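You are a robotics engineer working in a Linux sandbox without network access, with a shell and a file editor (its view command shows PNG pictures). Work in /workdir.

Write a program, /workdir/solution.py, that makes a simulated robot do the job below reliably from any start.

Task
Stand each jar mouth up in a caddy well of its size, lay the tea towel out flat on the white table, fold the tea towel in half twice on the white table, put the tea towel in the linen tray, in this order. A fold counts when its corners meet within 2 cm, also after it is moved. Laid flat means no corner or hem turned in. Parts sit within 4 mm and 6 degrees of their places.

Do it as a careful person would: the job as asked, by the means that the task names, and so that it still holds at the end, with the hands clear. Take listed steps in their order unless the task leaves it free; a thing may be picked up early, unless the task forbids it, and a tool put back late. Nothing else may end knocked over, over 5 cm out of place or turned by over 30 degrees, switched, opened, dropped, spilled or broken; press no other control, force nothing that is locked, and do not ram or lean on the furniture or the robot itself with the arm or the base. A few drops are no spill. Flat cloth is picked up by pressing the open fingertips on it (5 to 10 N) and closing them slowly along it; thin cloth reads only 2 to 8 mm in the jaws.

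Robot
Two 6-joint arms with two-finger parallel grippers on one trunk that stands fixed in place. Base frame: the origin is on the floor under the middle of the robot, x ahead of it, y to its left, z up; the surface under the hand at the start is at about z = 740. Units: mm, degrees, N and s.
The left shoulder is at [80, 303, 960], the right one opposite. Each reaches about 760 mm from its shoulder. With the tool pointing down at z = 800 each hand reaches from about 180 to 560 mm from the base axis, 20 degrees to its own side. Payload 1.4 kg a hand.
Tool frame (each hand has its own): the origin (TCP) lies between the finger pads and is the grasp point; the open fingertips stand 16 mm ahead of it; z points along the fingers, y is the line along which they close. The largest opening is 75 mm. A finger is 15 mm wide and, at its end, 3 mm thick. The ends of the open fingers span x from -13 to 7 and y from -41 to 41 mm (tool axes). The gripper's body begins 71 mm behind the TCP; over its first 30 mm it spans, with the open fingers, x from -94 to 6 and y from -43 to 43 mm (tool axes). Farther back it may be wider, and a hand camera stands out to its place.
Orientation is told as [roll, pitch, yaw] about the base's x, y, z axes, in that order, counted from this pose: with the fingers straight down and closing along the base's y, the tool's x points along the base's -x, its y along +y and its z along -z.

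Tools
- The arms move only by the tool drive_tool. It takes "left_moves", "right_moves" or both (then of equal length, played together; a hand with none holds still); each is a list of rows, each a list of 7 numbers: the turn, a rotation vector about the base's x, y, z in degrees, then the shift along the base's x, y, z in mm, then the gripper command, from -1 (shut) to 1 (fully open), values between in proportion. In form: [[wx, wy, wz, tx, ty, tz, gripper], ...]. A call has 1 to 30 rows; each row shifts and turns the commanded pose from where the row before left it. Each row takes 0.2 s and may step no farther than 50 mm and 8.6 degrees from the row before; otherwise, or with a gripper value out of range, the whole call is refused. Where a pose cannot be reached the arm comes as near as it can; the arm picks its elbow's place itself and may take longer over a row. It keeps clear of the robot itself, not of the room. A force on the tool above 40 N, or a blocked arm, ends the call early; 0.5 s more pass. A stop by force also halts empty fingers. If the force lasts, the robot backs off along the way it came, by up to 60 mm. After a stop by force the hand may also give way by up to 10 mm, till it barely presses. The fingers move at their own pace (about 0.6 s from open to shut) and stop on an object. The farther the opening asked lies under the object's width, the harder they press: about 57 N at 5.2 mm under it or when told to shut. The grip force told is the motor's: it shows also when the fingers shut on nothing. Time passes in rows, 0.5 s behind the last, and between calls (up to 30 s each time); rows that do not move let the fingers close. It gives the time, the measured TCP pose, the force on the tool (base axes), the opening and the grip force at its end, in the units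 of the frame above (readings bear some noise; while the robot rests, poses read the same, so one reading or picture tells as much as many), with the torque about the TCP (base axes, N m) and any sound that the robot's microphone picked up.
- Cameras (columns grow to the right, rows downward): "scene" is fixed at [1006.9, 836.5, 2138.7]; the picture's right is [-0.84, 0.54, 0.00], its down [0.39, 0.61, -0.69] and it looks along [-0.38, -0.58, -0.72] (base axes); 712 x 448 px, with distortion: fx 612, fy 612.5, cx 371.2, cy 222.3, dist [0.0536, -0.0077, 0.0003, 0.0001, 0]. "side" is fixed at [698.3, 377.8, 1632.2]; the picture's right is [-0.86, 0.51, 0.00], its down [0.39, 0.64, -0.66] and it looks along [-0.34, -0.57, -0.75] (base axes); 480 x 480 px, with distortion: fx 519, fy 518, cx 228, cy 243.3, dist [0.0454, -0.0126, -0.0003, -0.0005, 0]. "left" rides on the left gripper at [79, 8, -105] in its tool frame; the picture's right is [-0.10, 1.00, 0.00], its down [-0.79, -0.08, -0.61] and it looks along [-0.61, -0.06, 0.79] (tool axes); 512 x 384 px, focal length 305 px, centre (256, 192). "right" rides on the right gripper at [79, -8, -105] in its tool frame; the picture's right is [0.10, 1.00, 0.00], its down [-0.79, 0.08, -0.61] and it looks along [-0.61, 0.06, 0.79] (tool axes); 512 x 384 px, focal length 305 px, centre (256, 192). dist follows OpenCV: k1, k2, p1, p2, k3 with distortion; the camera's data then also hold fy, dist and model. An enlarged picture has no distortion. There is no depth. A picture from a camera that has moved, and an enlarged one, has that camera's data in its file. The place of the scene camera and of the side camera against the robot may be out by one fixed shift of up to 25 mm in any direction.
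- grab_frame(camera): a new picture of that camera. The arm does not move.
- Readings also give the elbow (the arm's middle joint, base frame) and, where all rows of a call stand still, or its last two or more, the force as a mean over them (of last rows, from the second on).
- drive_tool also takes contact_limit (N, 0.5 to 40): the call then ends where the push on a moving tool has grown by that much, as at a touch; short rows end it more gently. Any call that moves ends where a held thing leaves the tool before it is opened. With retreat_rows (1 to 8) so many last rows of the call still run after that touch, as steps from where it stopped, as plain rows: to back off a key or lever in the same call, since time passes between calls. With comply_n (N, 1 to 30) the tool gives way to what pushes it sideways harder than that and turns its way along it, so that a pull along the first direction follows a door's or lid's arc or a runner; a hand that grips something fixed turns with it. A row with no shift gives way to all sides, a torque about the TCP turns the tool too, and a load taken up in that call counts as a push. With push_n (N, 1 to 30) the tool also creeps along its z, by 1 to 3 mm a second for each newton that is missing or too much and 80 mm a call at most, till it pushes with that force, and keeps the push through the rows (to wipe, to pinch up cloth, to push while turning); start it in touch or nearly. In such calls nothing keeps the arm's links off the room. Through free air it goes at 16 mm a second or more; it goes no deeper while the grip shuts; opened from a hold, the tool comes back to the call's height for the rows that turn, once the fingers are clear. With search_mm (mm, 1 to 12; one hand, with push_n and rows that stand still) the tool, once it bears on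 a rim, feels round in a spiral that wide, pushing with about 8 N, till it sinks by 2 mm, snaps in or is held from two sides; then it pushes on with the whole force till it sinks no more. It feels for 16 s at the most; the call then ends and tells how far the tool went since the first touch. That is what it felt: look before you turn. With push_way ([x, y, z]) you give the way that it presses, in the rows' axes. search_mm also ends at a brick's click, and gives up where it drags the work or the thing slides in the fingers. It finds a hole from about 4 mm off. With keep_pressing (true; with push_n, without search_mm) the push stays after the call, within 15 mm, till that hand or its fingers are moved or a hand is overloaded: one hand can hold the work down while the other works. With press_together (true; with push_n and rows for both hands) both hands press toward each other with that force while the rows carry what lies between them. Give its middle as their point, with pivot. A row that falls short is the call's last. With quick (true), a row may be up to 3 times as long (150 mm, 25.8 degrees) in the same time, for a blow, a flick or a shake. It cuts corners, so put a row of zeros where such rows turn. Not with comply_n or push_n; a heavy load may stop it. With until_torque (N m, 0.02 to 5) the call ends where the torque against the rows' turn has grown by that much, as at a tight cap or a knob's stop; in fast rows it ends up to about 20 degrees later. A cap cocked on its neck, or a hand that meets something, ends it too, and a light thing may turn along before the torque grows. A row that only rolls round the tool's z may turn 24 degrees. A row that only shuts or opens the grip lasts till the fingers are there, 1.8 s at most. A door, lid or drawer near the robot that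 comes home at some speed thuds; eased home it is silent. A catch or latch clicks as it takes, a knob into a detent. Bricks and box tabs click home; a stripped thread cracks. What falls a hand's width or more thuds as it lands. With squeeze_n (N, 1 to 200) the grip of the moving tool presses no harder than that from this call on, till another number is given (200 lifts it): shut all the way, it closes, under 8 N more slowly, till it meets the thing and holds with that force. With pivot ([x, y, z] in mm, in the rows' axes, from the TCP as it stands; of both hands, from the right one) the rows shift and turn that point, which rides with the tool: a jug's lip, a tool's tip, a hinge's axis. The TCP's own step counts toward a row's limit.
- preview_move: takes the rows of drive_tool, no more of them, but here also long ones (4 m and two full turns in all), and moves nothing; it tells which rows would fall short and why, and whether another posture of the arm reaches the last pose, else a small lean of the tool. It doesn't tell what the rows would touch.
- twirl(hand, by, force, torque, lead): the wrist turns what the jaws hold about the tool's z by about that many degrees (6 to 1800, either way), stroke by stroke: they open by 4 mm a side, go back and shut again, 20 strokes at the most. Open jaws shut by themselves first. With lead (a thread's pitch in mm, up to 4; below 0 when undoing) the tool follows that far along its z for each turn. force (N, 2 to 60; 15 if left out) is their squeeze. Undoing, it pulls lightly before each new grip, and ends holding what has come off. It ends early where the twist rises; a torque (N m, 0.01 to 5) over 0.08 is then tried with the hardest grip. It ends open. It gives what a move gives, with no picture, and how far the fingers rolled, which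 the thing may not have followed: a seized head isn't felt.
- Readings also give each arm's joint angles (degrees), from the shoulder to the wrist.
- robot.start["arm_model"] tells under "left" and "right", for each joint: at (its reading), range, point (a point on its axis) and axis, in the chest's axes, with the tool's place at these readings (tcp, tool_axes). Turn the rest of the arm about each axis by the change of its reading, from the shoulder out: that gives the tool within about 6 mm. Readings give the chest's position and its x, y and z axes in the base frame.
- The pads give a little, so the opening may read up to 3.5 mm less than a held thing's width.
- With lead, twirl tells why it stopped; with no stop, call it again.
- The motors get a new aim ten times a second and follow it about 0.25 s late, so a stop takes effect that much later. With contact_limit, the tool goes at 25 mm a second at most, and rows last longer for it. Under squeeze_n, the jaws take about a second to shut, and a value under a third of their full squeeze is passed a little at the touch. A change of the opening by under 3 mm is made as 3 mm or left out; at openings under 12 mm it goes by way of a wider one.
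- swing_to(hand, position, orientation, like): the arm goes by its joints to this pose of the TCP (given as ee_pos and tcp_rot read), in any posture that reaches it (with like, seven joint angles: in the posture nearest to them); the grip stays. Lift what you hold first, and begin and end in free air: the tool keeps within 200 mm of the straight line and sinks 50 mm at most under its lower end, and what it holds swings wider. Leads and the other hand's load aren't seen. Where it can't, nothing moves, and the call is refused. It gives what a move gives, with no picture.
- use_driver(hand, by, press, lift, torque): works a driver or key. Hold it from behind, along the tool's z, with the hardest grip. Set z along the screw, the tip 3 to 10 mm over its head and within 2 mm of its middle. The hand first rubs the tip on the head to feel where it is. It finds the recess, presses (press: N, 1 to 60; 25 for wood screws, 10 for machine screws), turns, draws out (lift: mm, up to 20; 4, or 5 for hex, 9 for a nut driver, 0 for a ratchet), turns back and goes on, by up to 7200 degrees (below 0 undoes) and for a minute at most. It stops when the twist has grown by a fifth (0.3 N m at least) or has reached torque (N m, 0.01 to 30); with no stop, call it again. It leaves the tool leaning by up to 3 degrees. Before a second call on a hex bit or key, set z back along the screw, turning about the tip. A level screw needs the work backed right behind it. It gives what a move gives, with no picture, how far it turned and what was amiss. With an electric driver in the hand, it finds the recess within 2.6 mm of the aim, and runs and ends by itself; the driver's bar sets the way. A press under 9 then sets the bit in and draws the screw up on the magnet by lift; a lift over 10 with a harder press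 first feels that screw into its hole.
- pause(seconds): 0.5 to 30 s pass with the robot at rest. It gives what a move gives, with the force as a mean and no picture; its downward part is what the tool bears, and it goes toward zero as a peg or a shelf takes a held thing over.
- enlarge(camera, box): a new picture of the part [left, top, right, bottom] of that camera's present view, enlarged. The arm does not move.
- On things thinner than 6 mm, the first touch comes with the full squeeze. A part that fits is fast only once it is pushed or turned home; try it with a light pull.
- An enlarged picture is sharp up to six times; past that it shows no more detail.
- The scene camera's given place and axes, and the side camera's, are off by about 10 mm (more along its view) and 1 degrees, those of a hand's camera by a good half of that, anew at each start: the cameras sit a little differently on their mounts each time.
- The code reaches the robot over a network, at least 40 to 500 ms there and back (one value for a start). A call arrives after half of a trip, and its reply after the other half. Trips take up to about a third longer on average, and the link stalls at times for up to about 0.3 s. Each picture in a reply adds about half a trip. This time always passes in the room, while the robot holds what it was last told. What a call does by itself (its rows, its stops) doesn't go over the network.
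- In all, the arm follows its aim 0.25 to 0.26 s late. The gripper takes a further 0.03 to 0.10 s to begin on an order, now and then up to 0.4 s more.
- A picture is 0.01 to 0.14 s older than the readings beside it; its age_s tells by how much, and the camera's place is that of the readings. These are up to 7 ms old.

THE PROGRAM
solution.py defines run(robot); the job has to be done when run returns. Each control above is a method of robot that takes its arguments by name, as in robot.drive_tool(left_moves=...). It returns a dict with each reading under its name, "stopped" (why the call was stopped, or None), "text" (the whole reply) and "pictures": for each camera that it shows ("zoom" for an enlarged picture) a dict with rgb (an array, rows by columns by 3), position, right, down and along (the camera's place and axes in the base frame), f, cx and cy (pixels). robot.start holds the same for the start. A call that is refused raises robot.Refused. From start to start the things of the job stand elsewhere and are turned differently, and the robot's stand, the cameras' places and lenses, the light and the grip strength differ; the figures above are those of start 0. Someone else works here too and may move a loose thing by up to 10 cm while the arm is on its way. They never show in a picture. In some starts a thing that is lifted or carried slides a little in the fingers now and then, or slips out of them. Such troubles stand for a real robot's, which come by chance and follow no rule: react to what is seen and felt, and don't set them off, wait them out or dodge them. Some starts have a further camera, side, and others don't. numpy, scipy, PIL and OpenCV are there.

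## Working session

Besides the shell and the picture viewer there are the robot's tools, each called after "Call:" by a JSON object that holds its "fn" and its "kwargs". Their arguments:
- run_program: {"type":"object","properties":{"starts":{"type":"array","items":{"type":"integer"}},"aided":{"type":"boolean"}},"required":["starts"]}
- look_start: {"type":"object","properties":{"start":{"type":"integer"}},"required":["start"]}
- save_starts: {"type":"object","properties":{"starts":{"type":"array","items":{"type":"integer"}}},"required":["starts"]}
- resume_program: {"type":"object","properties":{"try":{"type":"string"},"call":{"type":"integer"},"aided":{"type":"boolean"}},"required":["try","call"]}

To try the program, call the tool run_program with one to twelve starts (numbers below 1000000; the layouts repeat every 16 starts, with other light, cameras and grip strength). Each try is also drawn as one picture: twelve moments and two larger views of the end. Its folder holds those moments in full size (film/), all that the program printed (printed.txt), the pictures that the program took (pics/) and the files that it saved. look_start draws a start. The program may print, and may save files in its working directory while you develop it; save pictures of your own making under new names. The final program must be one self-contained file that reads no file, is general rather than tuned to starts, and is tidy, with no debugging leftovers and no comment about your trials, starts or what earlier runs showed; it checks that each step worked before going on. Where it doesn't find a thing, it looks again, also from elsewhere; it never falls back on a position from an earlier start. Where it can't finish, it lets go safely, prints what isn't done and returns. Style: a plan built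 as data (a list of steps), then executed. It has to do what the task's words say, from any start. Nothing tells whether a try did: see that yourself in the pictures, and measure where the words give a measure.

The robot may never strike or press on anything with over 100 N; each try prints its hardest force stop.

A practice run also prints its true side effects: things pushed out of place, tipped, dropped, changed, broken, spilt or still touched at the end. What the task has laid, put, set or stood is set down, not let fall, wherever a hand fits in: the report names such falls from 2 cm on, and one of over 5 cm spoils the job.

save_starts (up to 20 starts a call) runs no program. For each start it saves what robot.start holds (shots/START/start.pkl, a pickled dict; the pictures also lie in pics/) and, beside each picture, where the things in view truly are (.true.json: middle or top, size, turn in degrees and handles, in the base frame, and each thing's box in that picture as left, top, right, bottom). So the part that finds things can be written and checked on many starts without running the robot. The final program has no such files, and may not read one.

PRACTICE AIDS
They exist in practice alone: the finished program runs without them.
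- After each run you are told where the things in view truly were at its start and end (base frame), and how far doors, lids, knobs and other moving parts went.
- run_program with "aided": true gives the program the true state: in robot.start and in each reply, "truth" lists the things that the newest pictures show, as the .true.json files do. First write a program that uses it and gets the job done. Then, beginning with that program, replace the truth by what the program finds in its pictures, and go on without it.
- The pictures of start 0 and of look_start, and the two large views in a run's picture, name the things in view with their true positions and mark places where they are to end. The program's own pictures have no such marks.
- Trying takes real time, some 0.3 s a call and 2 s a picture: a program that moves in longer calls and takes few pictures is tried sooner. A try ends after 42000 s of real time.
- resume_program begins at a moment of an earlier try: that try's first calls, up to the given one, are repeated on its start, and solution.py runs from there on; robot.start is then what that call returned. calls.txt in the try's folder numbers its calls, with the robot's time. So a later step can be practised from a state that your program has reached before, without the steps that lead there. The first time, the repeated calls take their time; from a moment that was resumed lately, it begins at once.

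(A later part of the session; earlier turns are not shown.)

```bash
cd /workdir; cat src/74*.py; cat dev/kit6.py dev/kit3.py
```

```text
# -------------------------------------------------------------- spreading, folding and putting away

GRIP_ALONG, GRIP_INWARD, CREASE_ROLL, SLIDE_LAG = 31.0, 13.0, 2.5, 7 * DEG
HOOK_ABOVE = np.array([25, 21, 20, 25, 27, 27, 25, 18, 10, 6, 4])
HOOK_AHEAD = np.array([-19, -19, -19, -19, -19, -19, -13, 0, 8, 14, 14])
HOOK_TILT = np.array([0, 2, 16, 26, 26, 26, 26, 26, 18, 7, 4]) * DEG


def reach_cost(room, arm, points):
    """Roughly how awkward it is for a hand to work at some points."""
    radius = norm((points - arm.base)[..., :2])
    free = [room.free_space(at_height(points, z)) - needed for z, needed in ((TABLE_Z + 50, 25), (TRUNK_BOTTOM + 25, 35))]
    return 3 * np.exp(-np.min([*free, (625 - radius) / 3, (radius - 190) / 2], axis=0).clip(min=-200) / 15)


def working_cost(room, arms, points):
    """Roughly how awkward it is for one or two hands to work at their points at the same time."""
    cost = sum(reach_cost(room, arm, spots) for arm, spots in zip(arms, points))
    if len(arms) == 2:
        forearms = ([(spots + share * (arm.base - spots))[..., :2] for share in (0, 0.22, 0.45)]
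                    for arm, spots in zip(arms, points))
        cost += 3 * np.exp((140 - np.min([norm(a - b) for a, b in itertools.product(*forearms)], axis=0)) / 35)
        line, middle = points[0] - points[1], (points[0] + points[1]) / 2
        best_line = np.pi / 2 - 0.7 * bearing(middle)
        cost += (wrap(bearing(line) - best_line, np.pi) * 600 / (norm(line) + 1)) ** 2
    return cost


def best_places(room, outline, facing, cost_of, count=5):
    """Poses (cost, middle, axes) for a shape on the table: clear of all else, and little turned.

    The outline is given in the shape's own axes, which now have the heading `facing`. `cost_of`
    is handed a function that places such points in all poses, and gives the further cost of each.
    """
    middles, axes = table_points(room.table, 20), turn_about(2, np.arange(0, 360, 10) * DEG)
    middles = middles[room.open_table(middles) > 70]

    def placed(points):
        return middles[:, None, None] + at_height(points, 0.0) @ np.swapaxes(axes, 1, 2)

    costs = 3 * np.exp((12 - room.open_table(placed(outline)).min(axis=-1)) / 15)
    costs += 1.5 * wrap(bearing(axes[..., 0]) - facing) ** 2 + cost_of(placed)
    for _ in range(count if len(middles) else 0):
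        spot, turn = np.unravel_index(costs.argmin(), costs.shape)
        yield costs[spot, turn], middles[spot], axes[turn]
        costs[np.outer(norm(middles - middles[spot]) < 50, axes[:, :, 0] @ axes[turn, :, 0] > 0.9)] = np.inf


def laying_track(start, end, way, hang, kind):
    """Lifts cloth that hangs this far clear of the table, halts there, then trails it down taut along `way`."""
    heights = [hang + 20, hang - 6, *kind.drop + (hang - kind.drop) * np.array([0.78, 0.45, 0.04, 0])]
    descent = end - np.outer([1, 0.94, 0.6, 0.32, 0.1, 0], (hang + kind.drag) * way) + np.outer(heights, UP)
    rise = np.array([[0, 0], [0.02, 0.12], [0.22, 0.45], [0.58, 0.8], [1, 1]])
    return np.vstack([start + (descent[0] - start) * rise[:, [0, 0, 1]], descent])


def round_shoulder(arm, track):
    """The track with its rise bent round an arm's shoulder, and the angle by which the arm swivels."""
    ends, track = at_height(track[[0, TOP]] - arm.base, 0.0), track.copy()
    swivels, radii = (np.interp([0.28, 0.62], (0, 1), values) for values in (bearing(ends), norm(ends)))
    track[2:TOP] = at_height(arm.base + heading(swivels) * np.maximum(radii, 390)[:, None], track[2:TOP, 2] + 30)
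    return track, np.diff(bearing(ends))[0]


def laying_pulls(arms, kind, grips, outwards, along, track, way, span=None):
    """The pulls that take a held line along a track and turn it across `way`, and a cost for crossed arms."""
    track, swivel = round_shoulder(arms[0], track) if len(arms) == 1 else (track, 0.0)
    places, turn = (grips - grips.mean(axis=0)) @ along, swivel + wrap(bearing(left_of(way)) - bearing(along) - swivel)
    parted = places * span / np.ptp(places) if span else places
    turns, is_past_top = np.interp(np.arange(len(track)), [1, TOP], [0, turn]), np.arange(len(track)) > TOP
    line = heading(bearing(along) + turns)
    pulls = [Pull(arm, kind, track + line * np.where(is_past_top, late, early)[:, None], bearing(outward) + turns,
                  (12 if span else 28) * way + 6 * np.sign(late) * line[-1] + 11 * UP)
             for arm, outward, early, late in zip(arms, outwards, places, parted)]
    return pulls, np.exp(5 * (line @ unit(arms[0].base - arms[-1].base)).max())


def lays(station, grips, outwards, along, size, kind, span=None):
    """Ways to pinch the towel at some points, lift it and lay it on the table with the held line leading.

    The cloth comes to lie left of that line, which runs `along`, and is expected to have this size,
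    along the line and across it. With a `span`, two hands pull it taut and part by that much at most.
    """
    room, front, options = station.room, size[1] / 2, []
    hang = np.hypot(size[1], size[0] / 2 * (len(grips) == 1)) - (18 if kind is MIDDLE_PINCH else GRIP_INWARD)
    ahead, behind = max(0.3 * kind.drag, 0), max(0.7 * kind.drag, -60)
    outline = rectangle_outline((front + (ahead + behind) / 2, size[0] / 2), 0, 40, None, 0).points + [(ahead - behind) / 2, 0, 0]

    def cost_of(arms, placed):
        stops = np.array([front, -front, front - hang - kind.drag])
        sides = np.linspace(-0.5, 0.5, len(arms)) * (span or np.ptp(grips @ along))
        cost = working_cost(room, arms, [placed([(x, y) for x in stops]) for y in sides]).sum(axis=-1)
        ends = placed([(front - 15, 0), (15 - front, 0)])
        if kind not in (MIDDLE_PINCH, CREASE_PINCH) and (size[0] > size[1] or len(arms) == 1):
            cost += 2 * working_cost(room, station.arms, [ends, ends[..., ::-1, :]]).min(axis=-1)
        return cost

    for arms in itertools.permutations(station.arms, len(grips)):
        for placing, middle, axes in best_places(room, outline, bearing(along) - np.pi / 2, partial(cost_of, arms)):
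            way = axes[:, 0]
            track = laying_track(grips.mean(axis=0), middle + (front - 18) * way, way, hang, kind)
            pulls, crossing = laying_pulls(arms, kind, grips, outwards, along, track, way, span)
            options.append(Option(working_cost(room, arms, grips) + placing + crossing, pulls))
    return options


def corner_grip(towel, end, along, inward):
    """Where to pinch the corner from which a hem runs `along`."""
    x, y = np.array([along, inward]) @ (towel.points - end).T
    across = y[(abs(x - GRIP_ALONG) < 8) & (y > -25)].min(initial=25) + GRIP_INWARD
    return end + across * inward + along * (x[(abs(y - across) < 6) & (x > -25)].min(initial=25) + GRIP_ALONG)


def hem_spreads(station, towel, start, end, kind):
    along = unit(end - start)
    grips = np.array([corner_grip(towel, point, way * along, left_of(along)) for point, way in ((start, 1), (end, -1))])
    size = (TOWEL_LENGTH, TOWEL_WIDTH) if norm(end - start) > TOWEL_WIDTH + 15 else (TOWEL_WIDTH, TOWEL_LENGTH)
    return lays(station, grips, (-along, along), unit(grips[1] - grips[0]), size, kind, size[0] - 2 * GRIP_ALONG + 25)


def tip_spreads(station, towel, tips, kind):
    """Ways to stretch the towel between two of its tips or, by one tip, to bring it within reach of both hands."""
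    outwards = np.array([unit(tip - towel.points[norm(towel.points - tip) < 70].mean(axis=0)) for tip in tips])
    grips = tips - (GRIP_ALONG + 5) * outwards
    if len(tips) == 1:
        return lays(station, grips, outwards, left_of(outwards[0]), (TOWEL_WIDTH / 2, TOWEL_LENGTH), kind)
    return [option for order in ([0, 1], [1, 0]) for option in lays(
        station, grips[order], outwards[order], unit(grips[order[1]] - grips[order[0]]),
        (TOWEL_LENGTH + 50, TOWEL_WIDTH), kind, TOWEL_LENGTH + 45)]


def spreads(station, towel, held, peeling=False):
    """Lists of ways to open the towel, the most promising first; none takes it just where it was last held."""
    def is_new(*points):
        return any(norm(held - point).min(initial=1e3) > 75 for point in points)

    for drag, hem in itertools.product((CORNER_PINCH.drag, 20, -70), sorted(towel.hems(), key=lambda hem: hem.flaw)):
        if hem.alignment > 0.28 and 220 < norm(hem.end - hem.start) < 1.05 * TOWEL_LENGTH and is_new(hem.start, hem.end):
            yield hem_spreads(station, towel, hem.start, hem.end, replace(TOP_LAYER_PINCH if peeling else CORNER_PINCH, drag=drag))
    pairs = sorted(itertools.combinations(towel.tips(), 2), key=lambda pair: -norm(pair[0] - pair[1]))
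    for tips in [pair for pair in pairs if is_new(*pair)][:3] + [[tip] for tip in towel.tips()]:
        yield tip_spreads(station, towel, np.array(tips), TOP_LAYER_PINCH if peeling else TIP_PINCH)


def middle_lines(corners):
    """The shorter middle line of an oblong, either way round: its ends, its direction and the size of the half."""
    sides = side_lengths(corners)
    for side in np.argsort(sides)[:2]:
        first, second, third, fourth = np.roll(corners, -side, axis=0)
        ends = np.array([first + fourth, second + third]) / 2
        yield ends, unit(ends[1] - ends[0]), (sides[side], sides[side - 1] / 2)


def halvings(station, towel):
    """Ways to halve the flat towel: lifted by its middle line and pulled taut, it hangs and lies down folded."""
    options, pale = [], towel.pale_way()
    for ends, along, size in middle_lines(towel.corners):
        inwards, across = np.array([along, -along]), left_of(along)
        for option in lays(station, ends + 18 * inwards + CREASE_ROLL * across, [across] * 2, along, size, MIDDLE_PINCH, size[0] - 14):
            for pull, end, inward in zip(option.pulls, ends, inwards):
                pull.mark = Patch(at_height(end - 5 * CHECK * across, CLOTH_Z), np.array([across, inward]), pale, (5 * CHECK, 26))
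            options.append(option)
    return options


def hook_pull(pull, pinch):
    """A pull made over for a hook. The crease forms ahead of it, and the other hand has cloth gathered in its jaws."""
    line = unit(at_height(pull.track - pinch.track, 0.0))
    ahead = left_of(line) * np.sign(left_of(line[-1]) @ pull.sweep)
    track = pull.track + np.outer(HOOK_ABOVE, UP) + HOOK_AHEAD[:, None] * ahead
    track[:2, 2] = TABLE_Z + np.array([27, 35])
    return Pull(pull.arm, HOOK, track, np.unwrap(bearing(line)), 45 * line[-1] + 8 * UP, tilt=HOOK_TILT)


def hooking_pulls(hook, helper):
    """The pulls that bring a hook to the start of its own, from the corner that its mark counts from."""
    corner, (along, inward) = at_height(hook.mark.corner, TABLE_Z), hook.mark.hems
    axes, entry = np.array([along, inward, UP]), (corner - hook.track[0]) @ along + 70
    plough = [*[(entry, -80, 30)] * 2, (entry, -72, 3), (entry, 10, 3), (0.6 * entry, 6, 2), (0, 0, 0), (0, 0, 0)]
    peel = [(15, 52, 0), (15, 48, 12), *[(23, 30, 55)] * 3, (21, 30, 45), (17, 36, DOUBLE_CORNER_PINCH.drop)]
    outward = np.full(len(peel), bearing(-inward))
    return [Pull(hook.arm, HOOK, hook.track[0] + plough @ axes, outward, 0 * UP, flips=hook.flips),
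            Pull(helper, DOUBLE_CORNER_PINCH, corner + peel @ axes, outward, 12 * UP - 10 * along, replace(hook.mark, spot=(26, 26)))]


def doublings(station, towel, closed_side):
    """Ways to fold the halved towel again by its middle line. The hook comes from the robot's side, its camera behind."""
    options, pale = [], towel.pale_way()
    for ends, along, size in middle_lines(towel.corners):
        order, across = np.argsort(ends @ closed_side), left_of(along)
        edge, inward, away = ends[order[0]], unit(ends[order[1]] - ends[order[0]]), across * np.sign(across[0])
        mark = Patch(at_height(edge - 4 * CHECK * away, CLOTH_Z + 3), np.array([away, inward]), pale, (4 * CHECK, 26))
        grips = ends + np.outer(np.array([28, 42])[order] * [1, -1], along)
        for option in lays(station, grips, [across] * 2, along, size, CREASE_PINCH, size[0] - 48):
            pinch = replace(option.pulls[order[1]], mark=replace(mark, spot=(4 * CHECK, 140)))
            hook = replace(hook_pull(option.pulls[order[0]], pinch), mark=mark, flips=(np.pi * (away @ left_of(inward) > 0),))
            options.append(Option(option.cost, [hook, pinch, hooking_pulls(hook, pinch.arm)], Doubling))
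    return options


def slides(station, towel, reach):
    """Ways to slide and turn the towel to where both hands can work at its long sides, `reach` either way of their middles."""
    room, options, sides = station.room, [], np.roll(towel.corners, -1, axis=0) - towel.corners
    middle, facing, shares = towel.corners.mean(axis=0), bearing(max(sides, key=norm)), np.linspace(0, 1, 6)
    half = np.array([norm(sides).max(), norm(sides).min()]) / 2
    outline = rectangle_outline(half, 0, 40, None, 0).points

    def cost_of(placed):
        spots = [placed([(-reach, y), (reach, y)]) for y in (half[1] - 20, 20 - half[1])]
        return 2 * np.min([working_cost(room, arms, spots).sum(axis=-1) for arms in itertools.permutations(station.arms)], axis=0)

    for placing, goal, axes in best_places(room, outline, facing, cost_of, 10):
        turn = wrap(bearing(axes[:, 0]) - facing)
        turns, middles = shares * (turn + np.clip(turn, -SLIDE_LAG, SLIDE_LAG)), middle + np.outer(shares, goal - middle)
        swept = middles[:, None] + outline @ np.swapaxes(turn_about(2, facing + turns), 1, 2)
        placing += 3 * np.exp(-room.open_table(swept).min() / 10)
        for angle in np.arange(0, 360, 15) * DEG:
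            radius = ((half - 25) / (abs(heading(angle - facing)[:2]) + 1e-6)).min()
            spokes = heading(angle + turns) * (radius + 5 * (shares > 0))[:, None]
            tracks = [middles + spokes, middles - spokes]
            pulls = [Pull(arm, RESTING_TOUCH, track, bearing(spokes[0]) + np.pi / 2 + 0.5 * (turns + turns.mean()), 10 * UP)
                     for arm, track in zip(station.arms, tracks)]
            crossing = np.exp(-5 * unit(spokes)[:, 1].min())
            options.append(Option(placing + crossing + working_cost(room, station.arms, tracks).max(), pulls, Slide))
    return sorted(options, key=lambda option: option.cost)[:60]


def stowings(station, towel, closed_side):
    """Ways to tow the folded towel over the rim into the tray, by the middle of the crease on one side."""
    room, options = station.room, []
    middles = (towel.corners + np.roll(towel.corners, -1, axis=0)) / 2
    edge = middles[(unit(middles - towel.middle) @ closed_side).argmax()]
    outward, half = unit(edge - middles.mean(axis=0)), norm(edge - middles.mean(axis=0))
    grip = edge - GRIP_ALONG * outward + (room.tray.outside(edge) < 0) * (TRAY_FLOOR - TABLE_Z) * UP
    shares, heights = [0, 0.04, 0.11, 0.27, 0.46, 0.64, 0.79, 0.91, 1], [0, 12, 30, 47, 47, 46, 40, 30, TOWING_PINCH.drop]
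    for arm, quarter in itertools.product(station.arms, range(4)):
        way = heading(room.tray.place[2] + quarter * np.pi / 2)
< truncated lines 238-285 >
...((0, 3)), table_points(station.room.table)[:, :2]
        try:
            haul.run(towel)
        except Trouble:
            station.let_go()
            return
        self.held = at_height([pull.track[-1] for pull in haul.pulls], TABLE_Z)
        tracks = [pull.track[min(TOP + 2, len(pull.track) - 2):] for pull in haul.pulls]
        station.room.towel = surroundings(np.linspace(tracks[0], tracks[-1], 6), 70)[:, :2]
        self.pale, *self.creases = [self.pale, *self.creases] @ turn_about(2, haul.turn).T
        way = unit(at_height(sum(pull.sweep for pull in haul.pulls), 0.0))
        if haul.kind is MIDDLE_PINCH:
            self.creases = [way]
        elif haul.kind is DOUBLE_HEM_PINCH:
            self.pale, self.creases = -self.pale, [self.creases[0], -way]

    def spread(self):
        best_area = self.towel.area if len(self.held) else 0.0
        for _ in range(10):
            if FLAT.fits(self.towel):
                return
            peeling = self.towel.area < min(1.05 * best_area, 0.7 * TOWEL_AREA)
            best_area = 0.0 if peeling else self.towel.area
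            self.haul(spreads(self.station, self.towel, self.held, peeling))
        if not FLAT.fits(self.towel):
            raise Trouble("the tea towel does not come to lie flat")

    def fold(self, before, after, ways, reach):
        """Folds the towel in one of the `ways`; where it lies awkwardly for that, it is slid round first."""
        for attempt in range(4):
            if before.fits(self.towel):
                options = ways()
                easy = [option for option in options if option[0] < 9 * (1 + attempt)]
                self.haul(choice() for choice in (easy.copy, partial(slides, self.station, self.towel, reach), options.copy))
        if not after.fits(self.towel):
            raise Trouble("the corners of the fold do not meet")

    def halve(self):
        def ways():
            self.pale = self.towel.pale_way()
            return folds(self.station, self.towel, self.pale)

        self.fold(FLAT, HALVED, ways, 0.0)

    def quarter(self):
        self.fold(HALVED, QUARTERED, lambda: turnovers(self.station, self.towel, self.pale, self.creases[0]), TOWEL_WIDTH / 2 - HEM_GATHERED)

    def stow(self):
        station, room = self.station, self.station.room
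        for _ in range(4):
            locate_tray(station, station.overlook(station.arms, room.tray.middle + square_steps(240, 60)))
            self.haul([stowings(station, self.towel, self.creases[1])])
            locate_tray(station, self.towel.views)
            if not QUARTERED.fits(self.towel):
                raise Trouble("the folds have come apart")
            if room.tray.outside(self.towel.outline).max() < 0:
                return
        raise Trouble("the tea towel does not lie within the tray")


HOOK.strictness=HOOK.firmness=30
HEM_PINCH = Pinch(opening=64, lead=32, strictness=12, within=2.5, drop=15, force=6, bulk=2, cant=4.5 * DEG, firmness=10)
HOOK_ALONG,HOOK_DEPTH,HEM_ALONG,HEM_GAIN,ROLL1=38.,24.,48.,15.,155.
ARC=np.array([ # share of the way, height, roll, tilt
 [0,0,0,0],[.04,12,6,0],[.16,38,28,4],[.33,72,56,14],[.52,102,86,20],[.70,98,112,17],[.84,72,134,6],[.93,45,148,0],[.99,20,ROLL1,0],[1,3,ROLL1,0]])
def page_pulls(hook,helper,start,end,closed,pale,mark_z=CLOTH_Z+3):
    """start, end: the open corners; closed: the closed corner at the start"""
    along=unit(end-start); inward=left_of(along)*np.sign(left_of(along)@(closed-start)); L=norm(end-start); axes=np.array([along,inward,UP]); back=axes*[[-1],[1],[1]]; start,end=at_height([start,end],TABLE_Z)
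    sense=-np.sign(left_of(along)@inward); flips=(np.pi*(sense<0),); out=bearing(-inward); W=(closed-start)@inward; D=HOOK_DEPTH+10
    mark=Patch(at_height(start,mark_z),axes[:2],pale,(40,40)); base=Patch(at_height(end,mark_z),back[:2],pale)
    plough=end+np.array([*[(70,-50,57)]*2,(70,-44,30),(70,D+6,30),(150,D+2,28),*[(L-HOOK_ALONG,D,27)]*2])@back
    peel=end+np.array([(15,52,0),(15,48,12),*[(23,30,55)]*3,(21,30,45),(18,35,30)])@back
    hooking=[Pull(hook,HOOK,plough,np.full(7,out),0*UP,None,flips),Pull(helper,DOUBLE_CORNER_PINCH,peel,np.full(7,out),12*UP+10*along,base)]
    share,height,roll,tilt=ARC.T
    t0=start+np.column_stack([HOOK_ALONG+share*(L-2*HOOK_ALONG),HOOK_DEPTH+0*share,14+height])@axes
    t1=start+np.column_stack([HEM_ALONG+share*(L-2*HEM_ALONG-HEM_GAIN),W-24+0*share,np.append(0,np.maximum(.9*height+np.interp(share,[0,.3],[0,HEM_PINCH.drop]),12)[1:])])@axes
    return [Pull(hook,HOOK,t0,np.full(len(t0),out),-40*inward+18*UP,mark,flips,tilt*DEG,sense*roll*DEG),
            Pull(helper,HEM_PINCH,t1,np.full(len(t1),bearing(-along)),45*along+8*UP,replace(mark,spot=(26,130))),hooking]
class PageTurn(Haul):
    def __init__(h,station,hook,pinch,hooking):
        h.hooking=Haul(station,*hooking); h.cost=h.hooking.cost
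        if h.cost<1e3: super().__init__(station,hook,pinch); h.cost+=h.hooking.cost
    def run(h,towel):
        (hook,helper),st,rig,g,S=h.arms,h.station,h.rig,h.hooking,SUBSTEPS; pull=h.pulls[hook]; along=pull.mark.hems[0]; T=lambda l,*a:say(l,*a,*state(st))
        mid=at_height(pull.track[4]+70*pull.mark.hems[1],TABLE_Z); at=surroundings(mid,170,100)
        st.park(helper); h.hover([hook]); g.shift(hook,h.sight(hook))
        g.approach(towel); g.pinch([helper])
        for first,last,speed in ((2,3,.4),(3,6,.2)):
            g.advance(first*S,last*S,speed); rig.settle({hook:g.posture(hook,last)},within=HOOK.within,tries=3)
        T('ploughed',(hook.tip-pull.track[0]).round()); film(st,None,[hook.name+'!'],'ploughed'); s2=h.sight(hook)
        y=hook.pose[1][:,1]
        with suppress(Slip): rig.follow({hook:[g.posture(hook,6,-.3*HOOK.opening*np.sign(y[2])*y)]},speed=.15,opening=4.)
        h.shut({hook:hook.aim}); e=at_height(hook.tip-pull.track[0]-s2,0.); T('clamped',e.round(),grips(h))
        rig.follow({helper:g.paths[helper][6*S:-2*S]},speed=.3); g.release([helper]); rig.follow({helper:[g.posture(helper,0)]},speed=.5,rest=2); s3=g.sight(helper); T('let go'); film(st,None,[helper.name+'!'],'let go')
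        h.hover([helper]); h.shift(helper,h.sight(helper)); h.pinch([helper])
        for a in h.arms:
            now=at_height(a.tip-a.tip_at(h.posture(a,2 if a is helper else 1)),0.); goal=s3+(e-2*along*(e@along))*(a is hook); n=len(h.paths[a]); w=np.clip((np.arange(n)-2*S)/(4*S),0,1)[:,None]
            h.paths[a]=a.shift_tip(h.paths[a],(1-w)*now*(a is hook)+w*goal)
        h.advance(2*S,5*S,speed=.4); T('top',round(norm(hook.tip-helper.tip))); film(st,at,['scene','side'],'top')
        h.advance(5*S,8*S,speed=.4); T('low'); film(st,at,['side',hook.name+'!'],'low')
        h.advance(8*S,-2*S-1,speed=.25); rig.settle({hook:h.posture(hook,-2)},within=2,tries=3); T('laid',(hook.tip-pull.track[-1]).round(),grips(h)); film(st,at,['side'],'laid')
        h.release([helper],24.); T('combed'); st.travel(helper,g.posture(helper,0),rest=2); film(st,None,[helper.name+'!'],'look')
        h.release([hook],14.); c=towel_truth(st,SPY); T('free',local(c,along))
def page_turns(st,corners,closed_side,pale):
    o=np.argsort(corners@closed_side); out=[]
    for start,end in itertools.permutations(corners[o[:2]]):
        cl=min(corners[o[2:]],key=lambda c:norm(c-start))
        for hook,helper in itertools.permutations(st.arms):
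            if (hook.base-helper.base)@closed_side<0 and norm(end[:2])<norm(start[:2]): out.append(Option(0,page_pulls(hook,helper,start,end,cl,pale),PageTurn))
    return out
def slide_to(st,tw,x,y,f):
    old=best_places
    def fixed(room,outline,facing,cost_of,count): yield 0.,np.array([x,y,TABLE_Z]),turn_about(2,facing+wrap((f+90)*DEG-facing,np.pi))
    globals()['best_places']=fixed; h=best_haul(st,slides(st,tw,0.)); globals()['best_places']=old; h.run(tw)
    return see_towel(st,np.array([[x,y]])+square_steps(150,50)[:,:2])
HOOK.strictness,HOOK.firmness=12,15
def relay(st,h,label,roll=0.,tilt=HOOK_TILT,regrip=0.,edit=None):
    hook,helper=h.arms; way=unit(at_height(h.pulls[helper].sweep,0.)); pulls=[]
    if regrip:
        st.rig.set_jaws({hook:14.}); st.rig.follow({hook:[hook.shift_tip(hook.joints,-regrip*way)]},speed=.2,rest=2); h.shut({hook:hook.aim}); say('regrip',regrip,grips(h),*state(st))
    for a,p in h.pulls.items():
        t=p.track.copy()
        if edit: t=edit(t,a is hook)
        rise=np.array([[0,0],[.02,.12],[.15,.5],[.55,.9]]); t[:4]=a.tip+(t[4]-a.tip)*rise[:,[0,0,1]]; o=np.full(len(t),p.outward[-1])
        flip=max((0.,np.pi),key=lambda f:(p.attitude(o[0],0,0,f,0,0,0)*a.pose[1]).sum())
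        r=roll*DEG*-np.sign(left_of(heading(o[0]))@way)*np.array([0,0,.3,.8,1,1,1,1,.7,.2,0])
        pulls.append(replace(p,track=t,outward=o,flips=(flip,),**(dict(roll=r,tilt=tilt) if a is hook else {})))
    g=Haul(st,*pulls); say(label,'cost',round(g.cost,1))
    if g.cost<1e3: g.carry(); tell_lay(st,g)
    return g if g.cost<1e3 else h
def tell_lay(st,h):
    hook,helper=h.arms; way=unit(at_height(h.pulls[helper].sweep,0.)); c=towel_truth(st,SPY); say('   LAID',local(c,way),gaps(c),'hook from pinch',((hook.tip-helper.tip)@[way,left_of(way)][0]).round())
    film(st,surroundings(at_height((hook.tip+helper.tip)/2-70*way,TABLE_Z),130),['side',hook.name+'!'],'laid')
def towel_truth(st,robot):
    t=robot.known['tea towel']; f=truth_map(st,robot)
    return np.array([f(c) for c in t['own_corners']])
def draw_towel(st,tw,name,true=None,haul=None):
    g=Grid(tw.middle,280,1.25); im=np.dstack([g.merge(tw.views,CLOTH_Z,lambda c:c[...,k]) for k in (2,1,0)])
    im=np.ascontiguousarray(np.clip(im*1.1,0,255).astype(np.uint8)); P=lambda p:tuple(g.to_cells(p).round().astype(int).tolist())
    for p in tw.outline: cv2.circle(im,P(p),0,(0,255,255),1)
    for a,b,al in [(h.start,h.end,h.alignment) for h in tw.hems()]:
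        cv2.line(im,P(a),P(b),(0,200,0) if al>.4 else (0,0,255),1); cv2.putText(im,'%.0f %.2f'%(norm(b-a),al),P((a+b)/2-left_of(unit(b-a))*25-[40,0,0]),0,.45,(0,0,0),1)
    if true is not None:
        for k,c in enumerate(true): cv2.circle(im,P(c),3,(255,0,255),-1); cv2.putText(im,'%d:%.0f'%(k,c[2]-740),P(c),0,.45,(255,0,255),1)
    if haul:
        for p in haul.pulls.values(): u=heading(p.outward[0])*p.kind.opening/2; s=p.track[0]+p.kind.lead*heading(p.outward[0]); cv2.line(im,P(s-u),P(s+u),(0,100,255),3); cv2.line(im,P(p.track[0]),P(p.track[-1]),(0,100,255),1)
    cv2.putText(im,name[:-4],(3,14),0,.5,(0,0,220),1); cv2.imwrite(name,im)
def kind_name(k): return next((n for n,v in globals().items() if isinstance(v,Pinch) and (v.opening,v.lead,v.drop)==(k.opening,k.lead,k.drop)),'?').replace('_PINCH','')
def show_haul(h):
    return '%s %s c%.1f gap%.0f turn%.0f '%(type(h).__name__,kind_name(h.pulls[h.arms[0]].kind),h.cost,min(h.mutual_gap,999),h.turn/DEG)+' '.join('%s %s>%s'%(p.arm.name[0],p.track[0,:2].astype(int),p.track[-1,:2].astype(int)) for p in h.pulls.values())
def restore(robot,path):
    import types
    m=types.ModuleType('sol'); sys.modules['sol']=m; m.__dict__.update({k:v for k,v in globals().items() if isinstance(v,type)})
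    st,known=pickle.load(open(path,'rb')); st.rig.robot=robot; robot.known={**known,**robot.known}; return st
def take_over(robot,path):
    st=restore(robot,path)
    for a in st.arms: a.take(robot.start); a.opening=a.width; st.rig.resync(a)
    return st
FILM=[]
def film(st,around,cams,label='',name='film1.png',cols=5):
    for c in cams:
        v=st.look(st.cameras[c.strip('!')]) if c.endswith('!') else st.look(st.cameras[c],around) if c in st.cameras else None
        im=np.zeros((234,312,3),np.uint8)
        if v:
            x=v.rgb[0:255,86:426] if c.endswith('!') else v.rgb; k=min(312/x.shape[1],234/x.shape[0]); x=cv2.resize(x,None,fx=k,fy=k,interpolation=cv2.INTER_AREA)[:234,:312]; im[:x.shape[0],:x.shape[1]]=x[...,::-1]
        cv2.putText(im,f'{label} {c}',(3,14),0,.5,(0,0,220),1); FILM.append(im)
    r=FILM+[0*FILM[0]]*(-len(FILM)%cols); cv2.imwrite(name,np.vstack([np.hstack(r[i:i+cols]) for i in range(0,len(r),cols)]))
def local(c,way): return ((c-c.mean(0))@np.array([way,left_of(way),UP]).T).round().astype(int).tolist()
def gaps(c):
    d=norm(c[:,None]-c); return [int(round(d[i,j])) for i,j in ((0,1),(3,2),(0,3),(1,2),(0,2),(1,3))]
def state(st):
    if not SPY.truth: return ()
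    c=towel_truth(st,SPY); return (c-[0,0,740]).round().astype(int).tolist(),gaps(c)
def grips(h): return [(a.name[0],a.width,round(a.grip_force)) for a in h.arms]
def variant():
    n=int(open('/tmp/variant').read()); open('/tmp/variant','w').write(str(n+1)); say('VARIANT',n); return n
def watch_work(st,filming=True):
    """logging around the real code"""
    def seen(tw,*a,**k):
        tw.tag='t%03d'%SPY.n; c=towel_truth(st,SPY) if SPY.truth else None; draw_towel(st,tw,tw.tag+'.png',c); st.last_towel=tw
        r=tw.tag,'area %.2f seen %.2f rag %.0f'%(tw.area/TOWEL_AREA,tw.share_seen,tw.raggedness),'sides',side_lengths(tw.corners).round()
        if SPY.truth: r+=('true',gaps(c),(c[:,2]-740).round(),'err',norm(tw.corners[:,None,:2]-c[:,:2]).min(0).round(),SPY.known['tea towel'].get('lies_open'))
        save(st,tw.tag); return r
    trace('see_towel',seen)
    def sighted(s,h,arm):
        mark=h.pulls[arm].mark; t=''
        if not mark: return ...
        if SPY.truth: c=towel_truth(st,SPY); t=((c[np.argsort(norm(c-mark.corner))[:2]]-mark.corner)@mark.hems.T).round().tolist()
        return arm.name,(mark.hems@s).round(1),'true corners',t
    trace('sight',sighted,Haul)
    def shot(h,label,cams):
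        if filming and not isinstance(h,Slide): film(st,surroundings(at_height(np.mean([p.track[-1] for p in h.pulls.values()],0),TABLE_Z),190),cams,label)
    miss=lambda h,arms,k:[(a.tip-a.tip_at(h.posture(a,k))).round().astype(int).tolist() for a in arms]
    trace('pinch',lambda r,h,arms:(shot(h,'shut',[arms[0].name+'!']),miss(h,arms,1),grips(h),*state(st))[1:],Haul)
    trace('gather',lambda r,h,arms,k:...,Haul)
    trace('carry',lambda r,h:(miss(h,h.arms,-2),grips(h),*state(st)),Haul)
    def wrap_run(C):
        old=C.run
        def run(h,towel):
            say('HAUL',show_haul(h))
            if getattr(towel,'tag',0) and C is not Hooking: draw_towel(st,towel,towel.tag+'.png',towel_truth(st,SPY) if SPY.truth else None,h)
            try: old(h,towel)
            except Trouble as e: say('haul TROUBLE',e); raise
            shot(h,'free',[h.arms[0].name+'!'] if C is Hooking else ['scene'])
            if SPY.truth:
                way=unit(at_height(h.pulls[h.arms[-1]].sweep,0.)+1e-6); c=towel_truth(st,SPY); say('done',*state(st),grips(h) if C is Hooking else '',('local',local(c,way)) if np.ptp(c,axis=0).max()<80 else '')
        C.run=run
    for C in (Haul,Slide,Hooking,Doubling): wrap_run(C)
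    trace('send',lambda r,*a,**k:r and r[:150] or ...,Rig)
def lenient():
    FLAT.least=(285,365); FLAT.raggedness=20; HALVED.least,HALVED.most,HALVED.raggedness=(170,285),(215,335),25
    QUARTERED.least,QUARTERED.most,QUARTERED.raggedness=(110,140),(200,240),40
```

```bash
cd /workdir
for r in 067 070 071; do echo $r; cat runs/${r}_start1/out.txt | dev/c.sh | grep -i "pinch\|done\|carry\|top\|hook\|laid" | cut -d' ' -f3- | cut -c1-200; done; sed -n 236,290p src/74*.py
```

```text
067
pinch [[ 2 21 8]] [[298 -57 8] [298 -58 20] [606 -80 6] [610 -73 1]] [12 9 312 308 308 312] [3.9 16 45.6 0]
pinched [l [314 -58 8] 3 11 -2 3.9 16 r [ 374 -146 57] 58 0 1 45.6 0] [[298 -57 8] [298 -58 20] [606 -80 6] [610 -73 1]] [12 9 312 308 308 312]
hooked [l [317 -68 46] 4 0 1 3.9 16 r [458 -79 15] 58 0 2 2.3 60] [[304 -73 49] [306 -73 61] [604 -79 6] [606 -71 1]] [12 9 306 303 303 306]
top 151 [[518 -163 39] [510 -159 43] [553 -190 91] [570 -186 75]] [10 24 68 72 69 74]
laid [l [427 147 12] 1 0 4 2.7 60 r [322 53 20] 45 14 2 2.3 60] [[401 -63 17] [389 -56 16] [381 -36 10] [398 -42 9]] [14 18 23 22 34 18]
unhooked [[401 -62 15] [389 -56 14] [386 -38 9] [400 -40 6]] [13 14 24 19 29 21]
070
HAUL Doubling HOOK c11.5 gap63 turn2 r [449 -72]>[564 -83] l [436 56]>[544 71]
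HAUL Hooking HOOK c6.1 gap26 turn55 r [ 369 -150]>[449 -72] l [304 -52]>[308 -68]
pinch [[-1 20 9]] [r 45.6 0 l 3.9 11] [[298 -61 10] [296 -61 26] [606 -81 6] [610 -73 1]] [16 10 312 311 308 314]
done [[302 -112 1] [297 -114 1] [599 -84 5] [603 -76 1]] [5 10 303 303 298 308] [r 1.6 60 l 64.4 0] 
pinch [[-6 4 14]] [r 1.6 60 l 3.1 60] [[298 -107 1] [294 -110 2] [594 -56 5] [597 -49 1]] [5 9 305 305 301 309]
top 149 [[254 -103 54] [248 -101 52] [286 -114 62] [284 -109 53]] [7 10 31 42 35 37]
carry [[-2 1 -3] [2 -2 5]] [r 1.6 60 l 3.1 60] [[420 -108 1] [420 -106 3] [473 -122 4] [459 -120 2]] [3 14 41 56 55 42]
done [[420 -107 1] [419 -106 3] [471 -122 4] [458 -121 1]] [2 13 41 55 54 42] local [[-17 16 -1] [-17 18 1] [22 -20 2] [11 -14 -1]]
071
HAUL Doubling HOOK c10.8 gap58 turn4 r [433 -74]>[551 -83] l [436 56]>[543 71]
HAUL Hooking HOOK c5.7 gap33 turn54 r [ 371 -151]>[433 -74] l [305 -54]>[309 -69]
pinch [[-1 22 7]] [r 45.6 0 l 6.2 60] [[294 -60 8] [295 -61 12] [604 -84 5] [608 -75 1]] [4 10 314 309 310 313]
done [[299 -85 1] [302 -108 1] [593 -88 3] [598 -80 1]] [23 10 299 292 294 297] [r 2.3 60 l 64.0 0] 
pinch [[-4 -1 17]] [r 2.3 60 l 2.7 60] [[294 -93 1] [292 -96 1] [593 -69 3] [597 -60 1]] [4 10 305 303 301 308]
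carry [[-1 -1 -2] [2 -1 4]] [r 2.3 60 l 2.7 60] [[412 -98 1] [413 -100 2] [488 -127 7] [443 -107 1]] [2 50 33 80 82 31]
done [[411 -97 1] [412 -99 1] [487 -128 7] [442 -108 1]] [2 50 33 81 83 31] local [[-19 22 -2] [-19 20 -2] [35 -40 4] [4 -2 -2]]
pinch [[-22 1 7]] [r 4.7 7] [[414 -92 1] [416 -94 1] [490 -125 2] [444 -102 1]] [3 51 32 81 83 29]
carry [[-3 1 0]] [r 4.7 7] [[394 -326 7] [397 -335 5] [459 -317 5] [436 -309 5]] [10 24 46 64 66 48]
done [[395 -326 7] [397 -335 5] [459 -317 5] [437 -309 5]] [9 23 46 64 65 49] local [[-27 -3 2] [-25 -13 0] [37 3 0] [16 13 0]]
    for arm, quarter in itertools.product(station.arms, range(4)):
        way = heading(room.tray.place[2] + quarter * np.pi / 2)
        end = at_height(room.tray.middle, TRAY_FLOOR) + (half - GRIP_ALONG + 10) * way
        curve = CubicHermiteSpline([0, 1], [grip, end], norm(end - grip) * np.array([outward, way]))
        turn = wrap(bearing(way) - bearing(outward))
        headings = bearing(outward) + np.interp(shares, [0.05, 0.7], [0, turn])
        pull = Pull(arm, TOWING_PINCH, curve(shares) + np.outer(heights, UP), headings, 5 * way + 10 * UP)
        cost = reach_cost(room, arm, pull.track[[0, -1]]).sum() + 8 * turn ** 2 + 4 * (quarter % 2 == 0)
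        options.append(Option(cost, [pull]))
    return options


@dataclass
class Shape:
    """The least and the greatest short and long sides of an oblong, and how ragged it may be."""
    least: tuple
    most: tuple
    raggedness: float

    def fits(self, towel):
        return (towel.sides > self.least).all() and (towel.sides < self.most).all() and towel.raggedness < self.raggedness


FLAT = Shape((299, 377), (325, 404), 16)
HALVED = Shape((175, 295), (203, 325), 18)
QUARTERED = Shape((125, 165), (175, 215), 22)


class TowelWork:
    """The steps with the towel. After each haul it is looked at anew.

    `pale` is the way that the pale hems of its uppermost layer face, `creases` those of its creases.
    """

    def __init__(self, station):
        self.station, self.held = station, np.zeros((0, 3))
        self.pale, self.creases = np.zeros(3), []

    @cached_property
    def towel(self):
        return see_towel(self.station, self.station.room.towel)

    def haul(self, choices):
        """Carries out the best haul from the first list of ways that has a feasible one."""
        station, towel = self.station, self.towel
        haul = next(filter(None, (best_haul(station, options) for options in choices)), None)
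        del self.towel
        if not haul:
            raise Trouble("the tea towel is out of reach")
        self.held, station.room.towel = np.zeros((0, 3)), table_points(station.room.table)[:, :2]
        try:
            haul.run(towel)
        except Trouble:
            station.let_go()
            return
```

```bash
cd /workdir; cat > /tmp/e.py <<'E'
import sys; sys.path.insert(0,'/workdir/dev')
from ed import *
sub('72_towel_haul.py',("drop=10, drag=140, force=8)","drop=10, drag=140, force=8, cant=-3 * DEG)"))
between('74_towel_steps.py','HOOK_ABOVE = ','\n\ndef reach_cost','''HOOK_ABOVE = np.array([25, 21, 18, 16, 15, 15, 14, 10, 7, 5, 5])
HOOK_AHEAD = np.array([24, 24, 16, 10, 8, 8, 8, 10, 14, 18, 18])
HOOK_TILT = np.array([0, 2, 16, 26, 26, 26, 26, 26, 20, 14, 12]) * DEG
HOOK_ROLL = np.array([0, 0, 15, 35, 50, 50, 50, 52, 60, 72, 75]) * DEG
''')
sub('74_towel_steps.py',
("""    return Pull(pull.arm, HOOK, track, np.unwrap(bearing(line)), 45 * line[-1] + 8 * UP, tilt=HOOK_TILT)""",
"""    sense = np.sign(left_of(line[-1]) @ ahead[-1])
    return Pull(pull.arm, HOOK, track, np.unwrap(bearing(line)), 45 * line[-1] + 14 * UP, tilt=HOOK_TILT, roll=-sense * HOOK_ROLL)"""),
("""        order, across = np.argsort(ends @ closed_side), left_of(along)
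""","""        order, across = np.argsort(ends @ closed_side), left_of(along)
        if across[0] > 0:
            continue
"""),
("""np.array([28, 42])[order] * [1, -1], along)""","""np.array([28, 42])[order] * [1, -1], along) + 30 * across"""))
E
python3 /tmp/e.py; sed -n 1,12p src/74*.py; grep -n "def lays" -A3 src/74*.py | head; cat dev/t52.py
```

```text
# -------------------------------------------------------------- spreading, folding and putting away

GRIP_ALONG, GRIP_INWARD, CREASE_ROLL, SLIDE_LAG = 31.0, 13.0, 2.5, 7 * DEG
HOOK_ABOVE = np.array([25, 21, 18, 16, 15, 15, 14, 10, 7, 5, 5])
HOOK_AHEAD = np.array([24, 24, 16, 10, 8, 8, 8, 10, 14, 18, 18])
HOOK_TILT = np.array([0, 2, 16, 26, 26, 26, 26, 26, 20, 14, 12]) * DEG
HOOK_ROLL = np.array([0, 0, 15, 35, 50, 50, 50, 52, 60, 72, 75]) * DEG


def reach_cost(room, arm, points):
    """Roughly how awkward it is for a hand to work at some points."""
    radius = norm((points - arm.base)[..., :2])
79:def lays(station, grips, outwards, along, size, kind, span=None):
80-    """Ways to pinch the towel at some points, lift it and lay it on the table with the held line leading.
81-
82-    The cloth comes to lie left of that line, which runs `along`, and is expected to have this size,
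import sys,pickle,time,numpy as np; sys.path.insert(0,'/workdir/dev'); import sol; from sol import *
from multiprocessing import Pool
sys.modules['__main__'].__dict__.update({k:v for k,v in sol.__dict__.items() if isinstance(v,type)})
np.set_printoptions(precision=1,suppress=True,linewidth=200,legacy='1.25')
st,known=pickle.load(open('/workdir/runs/026_start1/t325.pk','rb'))
class T:
    def __init__(s,x,y,f):
        o=heading(f*DEG); l=left_of(o); s.corners=np.array([x,y,740.])+np.array([96*o-156*l,96*o+156*l,-96*o+156*l,-96*o-156*l]); s.closed=-o
    def pale_way(s): return np.array([1.,1,0])
def job(a):
    t=T(*a); t0=time.time(); opts=sorted(doublings(st,t,t.closed),key=lambda o:o.cost); out=[]
    for o in opts[:3]:
        h=o.make(st,*o.pulls)
        if h.cost<1e3:
            k,p,(pl,pe)=o.pulls; cam=h.arms[0].forward(h.paths[k.arm][6])[1][:,0]; cor=unit(pe.track[0]-k.track[0]); way=unit(at_height(p.track[-1]-p.track[4],0.)); first=left_of(unit(p.track[0]-k.track[0]))
            lead=np.sign(left_of(unit(p.track[-1]-k.track[-1]))@way)*first
            out.append((o.cost+h.cost,'%.0f+%.0f+%.0f %s corner%+.0f cam%+.0f peeled %s way%.0f'%(o.cost,h.hooking.cost,h.cost-h.hooking.cost,k.arm.name[0],cor[0],np.sign(cam@cor),'leads' if lead@cor>0 else 'trails',bearing(way)/DEG)))
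    return a,round(opts[0].cost,1),round(time.time()-t0),[x[1] for x in sorted(out)[:1]]
if __name__=='__main__':
    print(st.room.caddy.place,st.room.tray.place)
    for r in Pool(2).imap(job,[(x,y,f) for x,y in eval(sys.argv[1]) for f in eval(sys.argv[2])]): print(r,flush=True)
```

```bash
cd /workdir; cp dev/kit6.py dev/old/kit6_P.py; cat > dev/kit6.py <<'E'
def hook_angles(a):
    R=a.pose[1]; n=R[:,1]*np.sign(R[:,1]@[1,0,1.]); side=unit(np.cross(R[:,2],UP)); side*=np.sign(side[0]); return 'pitch %.0f roll %.0f head %.0f'%(np.arcsin(-R[2,2])/DEG,np.arcsin(n@side)/DEG,bearing(R[:,2])/DEG)
def relay(st,h,label,hang,end,ahead=0.,**kw):
    hook,helper=h.arms; p=h.pulls[hook]; sg=np.sign(p.roll[-1]); w=np.array([0,0,0,0,0,0,0,.08,.4,.88,1]); r=np.minimum(HOOK_ROLL/HOOK_ROLL[4],1)*hang+w*(end-hang)
    q=h.pulls[helper]; flip=max((0.,np.pi),key=lambda f:(q.attitude(q.outward[-1],0,0,f,0,0,0)*helper.pose[1]).sum()); t=p.track.copy(); t[3:]+=ahead*unit(at_height(t[-1]-t[5],0.))
    g=Haul(st,replace(p,roll=sg*r*DEG,track=t,**kw),replace(q,flips=(flip,))); say('==',label,hang,end,ahead,'cost',round(g.cost,1))
    if g.cost>1e3: return h
    top=(TOP+1)*SUBSTEPS; s=np.linspace(0,1,13)[1:,None]; ps={}
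    for a in g.arms:
        j=a.joints+s**1.5*(g.paths[a][top]-a.joints); goal=a.tip_at(g.paths[a][top]); want=a.tip+(goal-a.tip)*np.hstack([s**2,s**2,np.sin(s*np.pi/2)]); ps[a]=a.shift_tip(j,want-a.tip_at(j))
    with suppress(Slip): st.rig.follow(ps,.5,rest=2)
    g.stretch(top,top+SUBSTEPS); g.advance(top+SUBSTEPS,-2*SUBSTEPS-1); st.rig.settle({a:g.posture(a,-2) for a in g.arms},within=6,tries=1); tell_lay(st,g); return g
def tell_lay(st,h):
    hook,helper=h.arms; p=h.pulls[helper]; way=unit(at_height(p.track[-1]-p.track[5],0.)); c=towel_truth(st,SPY); say('   LAID',local(c,way),gaps(c),'hook ahead',((hook.tip-helper.tip)@way).round(),'z',(hook.tip[2]-740).round(),hook_angles(hook),grips(h))
    film(st,surroundings(at_height((hook.tip+helper.tip)/2-70*way,TABLE_Z),130),['side',hook.name+'!'],'laid')
E
cat > dev/x_r.py <<'E'
def experiment(robot):
    st=take_over(robot,'/workdir/runs/026_start1/t325.pk'); watch_work(st,False); lenient()
    tw=see_towel(st,np.array([[450.,0]])+square_steps(150,50)[:,:2]); h=best_haul(st,doublings(st,tw,np.array([0,1.,0])),1); say(show_haul(h))
    old=Haul.stretch
    def stretch(h,a,b):
        old(h,a,b); c=towel_truth(st,SPY); k=h.arms[0]; say('   top',round(norm(k.tip-h.arms[1].tip)),hook_angles(k),(c-k.tip).round().astype(int).tolist(),norm(c-k.tip).round())
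    Haul.stretch=stretch
    hook,helper=h.arms; st.park(helper); h.hover([hook]); h.hooking.shift(hook,h.sight(hook)); h.hooking.run(tw); say('hook',hook.tip.round(),hook_angles(hook)); h.hover([helper]); h.shift(helper,h.sight(helper)); h.pinch([helper]); say('pinch',helper.tip.round())
    h.carry(); tell_lay(st,h)
    relay(st,h,'b',65,90); relay(st,h,'c',30,60); relay(st,h,'d',0,80); relay(st,h,'e',50,75,-20)
    g=relay(st,h,'a',50,75); g.release([hook],14.); g.release([helper]); say(*state(st)); st.park(); c=towel_truth(st,SPY); film(st,surroundings(c.mean(0)+[75,90,0],125),['scene','side'],'free'); film(st,surroundings(c.mean(0),45),['scene'],'end')
E
python3 build.py x_r.py; cd dev; timeout 400 python3 t52.py "[(450,0),(470,0),(500,40)]" "[270,285]"
```

```text
3160 lines
[553.7 414.7  -0.3] [ 448.9 -353.2    0. ]
((450, 0, 270), 14.7, 6, ['15+8+13 r corner-1 cam+1 peeled trails way2'])
((450, 0, 285), 16.1, 7, ['16+6+13 r corner-1 cam+1 peeled trails way2'])
((470, 0, 270), 14.7, 6, ['15+8+13 r corner-1 cam+1 peeled trails way2'])
((470, 0, 285), 16.2, 7, ['16+7+13 r corner-1 cam+1 peeled trails way2'])
((500, 40, 270), 14.9, 7, ['15+8+13 r corner-1 cam+1 peeled trails way2'])
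((500, 40, 285), 17.1, 7, ['17+6+14 r corner-1 cam+1 peeled trails way2'])
```

Call:
{"fn": "resume_program", "kwargs": {"try": "053_start1", "call": 377, "aided": true}}

```text
start 1: the program ran to its end; ended at 1006 s after 88 calls; force stops 0; side effects: none; picture: runs/074_start1/film.png
truly, at the start (base frame, mm): jar caddy middle [563.0, 397.0, 757.0], turned -108.0 degrees; small washed jar middle [315.0, 358.0, 773.0], turned 122.0 degrees; small washed jar middle [332.0, 94.0, 773.0], turned -70.0 degrees; large washed jar middle [498.0, 188.0, 787.0], turned 0.0 degrees; large washed jar middle [415.0, 139.0, 787.0], turned -31.0 degrees; tea towel middle [500.0, -30.0, 761.0], its own corners [[495.0, -18.0, 745.0], [471.0, -165.0, 755.0], [515.0, -67.0, 799.0], [549.0, 115.0, 741.0]], 24% lying open; white table top [542.0, -35.0, 740.0], turned 90.0 degrees; tray top [442.0, -355.0, 744.0], turned -90.0 degrees; linen tray middle [442.0, -355.0, 752.0], turned -90.0 degrees
truly, at the end (base frame, mm): jar caddy middle [559.0, 400.0, 757.0], turned -108.0 degrees; small washed jar middle [512.0, 415.0, 783.0], turned 52.0 degrees; small washed jar middle [453.0, 433.0, 783.0], turned -5.0 degrees; large washed jar middle [581.0, 392.0, 797.0], turned 5.0 degrees; large washed jar middle [655.0, 369.0, 797.0], turned -1.0 degrees; tea towel middle [499.0, -24.0, 746.0], its own corners [[455.0, -119.0, 745.0], [455.0, -113.0, 754.0], [444.0, -130.0, 741.0], [448.0, -139.0, 741.0]], 27% lying open; white table top [542.0, -35.0, 740.0], turned 90.0 degrees; tray top [442.0, -355.0, 744.0], turned -90.0 degrees; linen tray middle [442.0, -355.0, 752.0], turned -90.0 degrees
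```

```bash
cd /workdir; dev/r2.sh 1
```

```text
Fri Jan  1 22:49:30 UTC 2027
runs/074_start1/
Doubling HOOK c19.7 gap37 turn-10 r [442 -62]>[562 -78] l [406 53]>[544 66]
sight right [ 7 -1] true corners [[3.0 6.0] [5.0 14.0]]
HAUL Hooking HOOK c6.5 gap32 turn59 r [ 370 -150]>[442 -62] l [304 -53]>[308 -68]
sight left [10 4] true corners [[3.0 6.0] [5.0 14.0]]
pinch [[-2 20 7]] [r 45.6 0 l 3.9 13] [[295 -61 8] [296 -61 23] [604 -84 5] [609 -74 1]] [15 11 314 309 309 313]
done [[306 -103 1] [305 -114 3] [600 -83 4] [604 -76 1]] [11 9 299 296 295 301] [r 2.0 60 l 64.0 0] 
hook [449. -70. 753] pitch 32 roll 1 head 96
sight left [-5 -9] true corners [[11.0 2.0] [9.0 -9.0]]
pinch [[2 2 15]] [r 2.0 60 l 2.7 60] [[303 -112 1] [303 -115 2] [598 -62 4] [601 -54 1]] [3 9 304 300 300 305]
pinch [405. 46. 755]
top 133 pitch 24 roll 49 head 95 [[9 -25 -112] [-37 -12 -112] [37 -45 -136] [37 -44 -138]] [115. 118. 148. 149]
carry [[-1 2 1] [3 -3 1]] [r 2.0 60 l 3.1 60] [[463 -125 4] [464 -120 7] [472 -144 2] [460 -146 1]] [6 12 21 26 21 27]
LAID [[-2 9 0] [-1 14 4] [7 -10 -2] [-5 -12 -2]] [6 12 21 26 21 27] hook ahead 18.0 z 16.0 pitch 57 roll 63 head 73 [r 2.0 60 l 3.1 60]
== b 65 90 0.0 cost 10.9
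top 137 pitch 15 roll 64 head 86 [[-6 -26 -113] [-36 -13 -112] [59 -13 -144] [29 -33 -147]] [116. 118. 156. 153]
LAID [[9 6 0] [8 11 7] [-3 -8 -4] [-14 -10 -4]] [9 11 29 25 20 33] hook ahead 19.0 z 18.0 pitch 49 roll 90 head 90 [r 2.0 60 l 3.1 60]
== c 30 60 0.0 cost 14.2
top 137 pitch 24 roll 29 head 89 [[-4 -23 -121] [-42 -2 -125] [78 -13 -135] [50 -41 -128]] [123. 132. 156. 143]
LAID [[-7 10 0] [-12 17 8] [9 -11 -4] [10 -16 -4]] [11 5 31 37 27 41] hook ahead 16.0 z 16.0 pitch 51 roll 40 head 59 [r 2.0 60 l 3.1 60]
== d 0 80 0.0 cost 13.4
top 137 pitch 22 roll 1 head 90 [[2 -21 -126] [-53 -3 -111] [76 -10 -138] [69 -32 -110]] [128. 123. 158. 134]
LAID [[-9 12 3] [-2 14 8] [0 -7 -5] [12 -20 -5]] [9 18 40 25 22 40] hook ahead 20.0 z 19.0 pitch 48 roll 75 head 82 [r 2.0 60 l 3.1 60]
== e 50 75 -20 cost 13.4
top 137 pitch 24 roll 51 head 96 [[-1 -25 -118] [-60 8 -110] [53 -17 -148] [46 -31 -141]] [120. 125. 158. 151]
LAID [[4 5 2] [9 14 8] [-6 -6 -5] [-6 -13 -4]] [12 7 21 28 16 33] hook ahead 1.0 z 16.0 pitch 57 roll 62 head 72 [r 2.0 60 l 3.1 60]
== a 50 75 0.0 cost 13.2
top 137 pitch 24 roll 51 head 96 [[-8 -24 -117] [-54 -2 -112] [57 -9 -146] [46 -26 -140]] [120. 125. 157. 150]
LAID [[6 6 0] [2 14 7] [-9 -4 -4] [1 -15 -4]] [11 16 22 24 19 31] hook ahead 19.0 z 15.0 pitch 57 roll 63 head 72 [r 2.0 59 l 3.1 60]
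[[459 -110 5] [459 -104 14] [448 -121 1] [452 -130 1]] [11 10 22 24 16 30]
```

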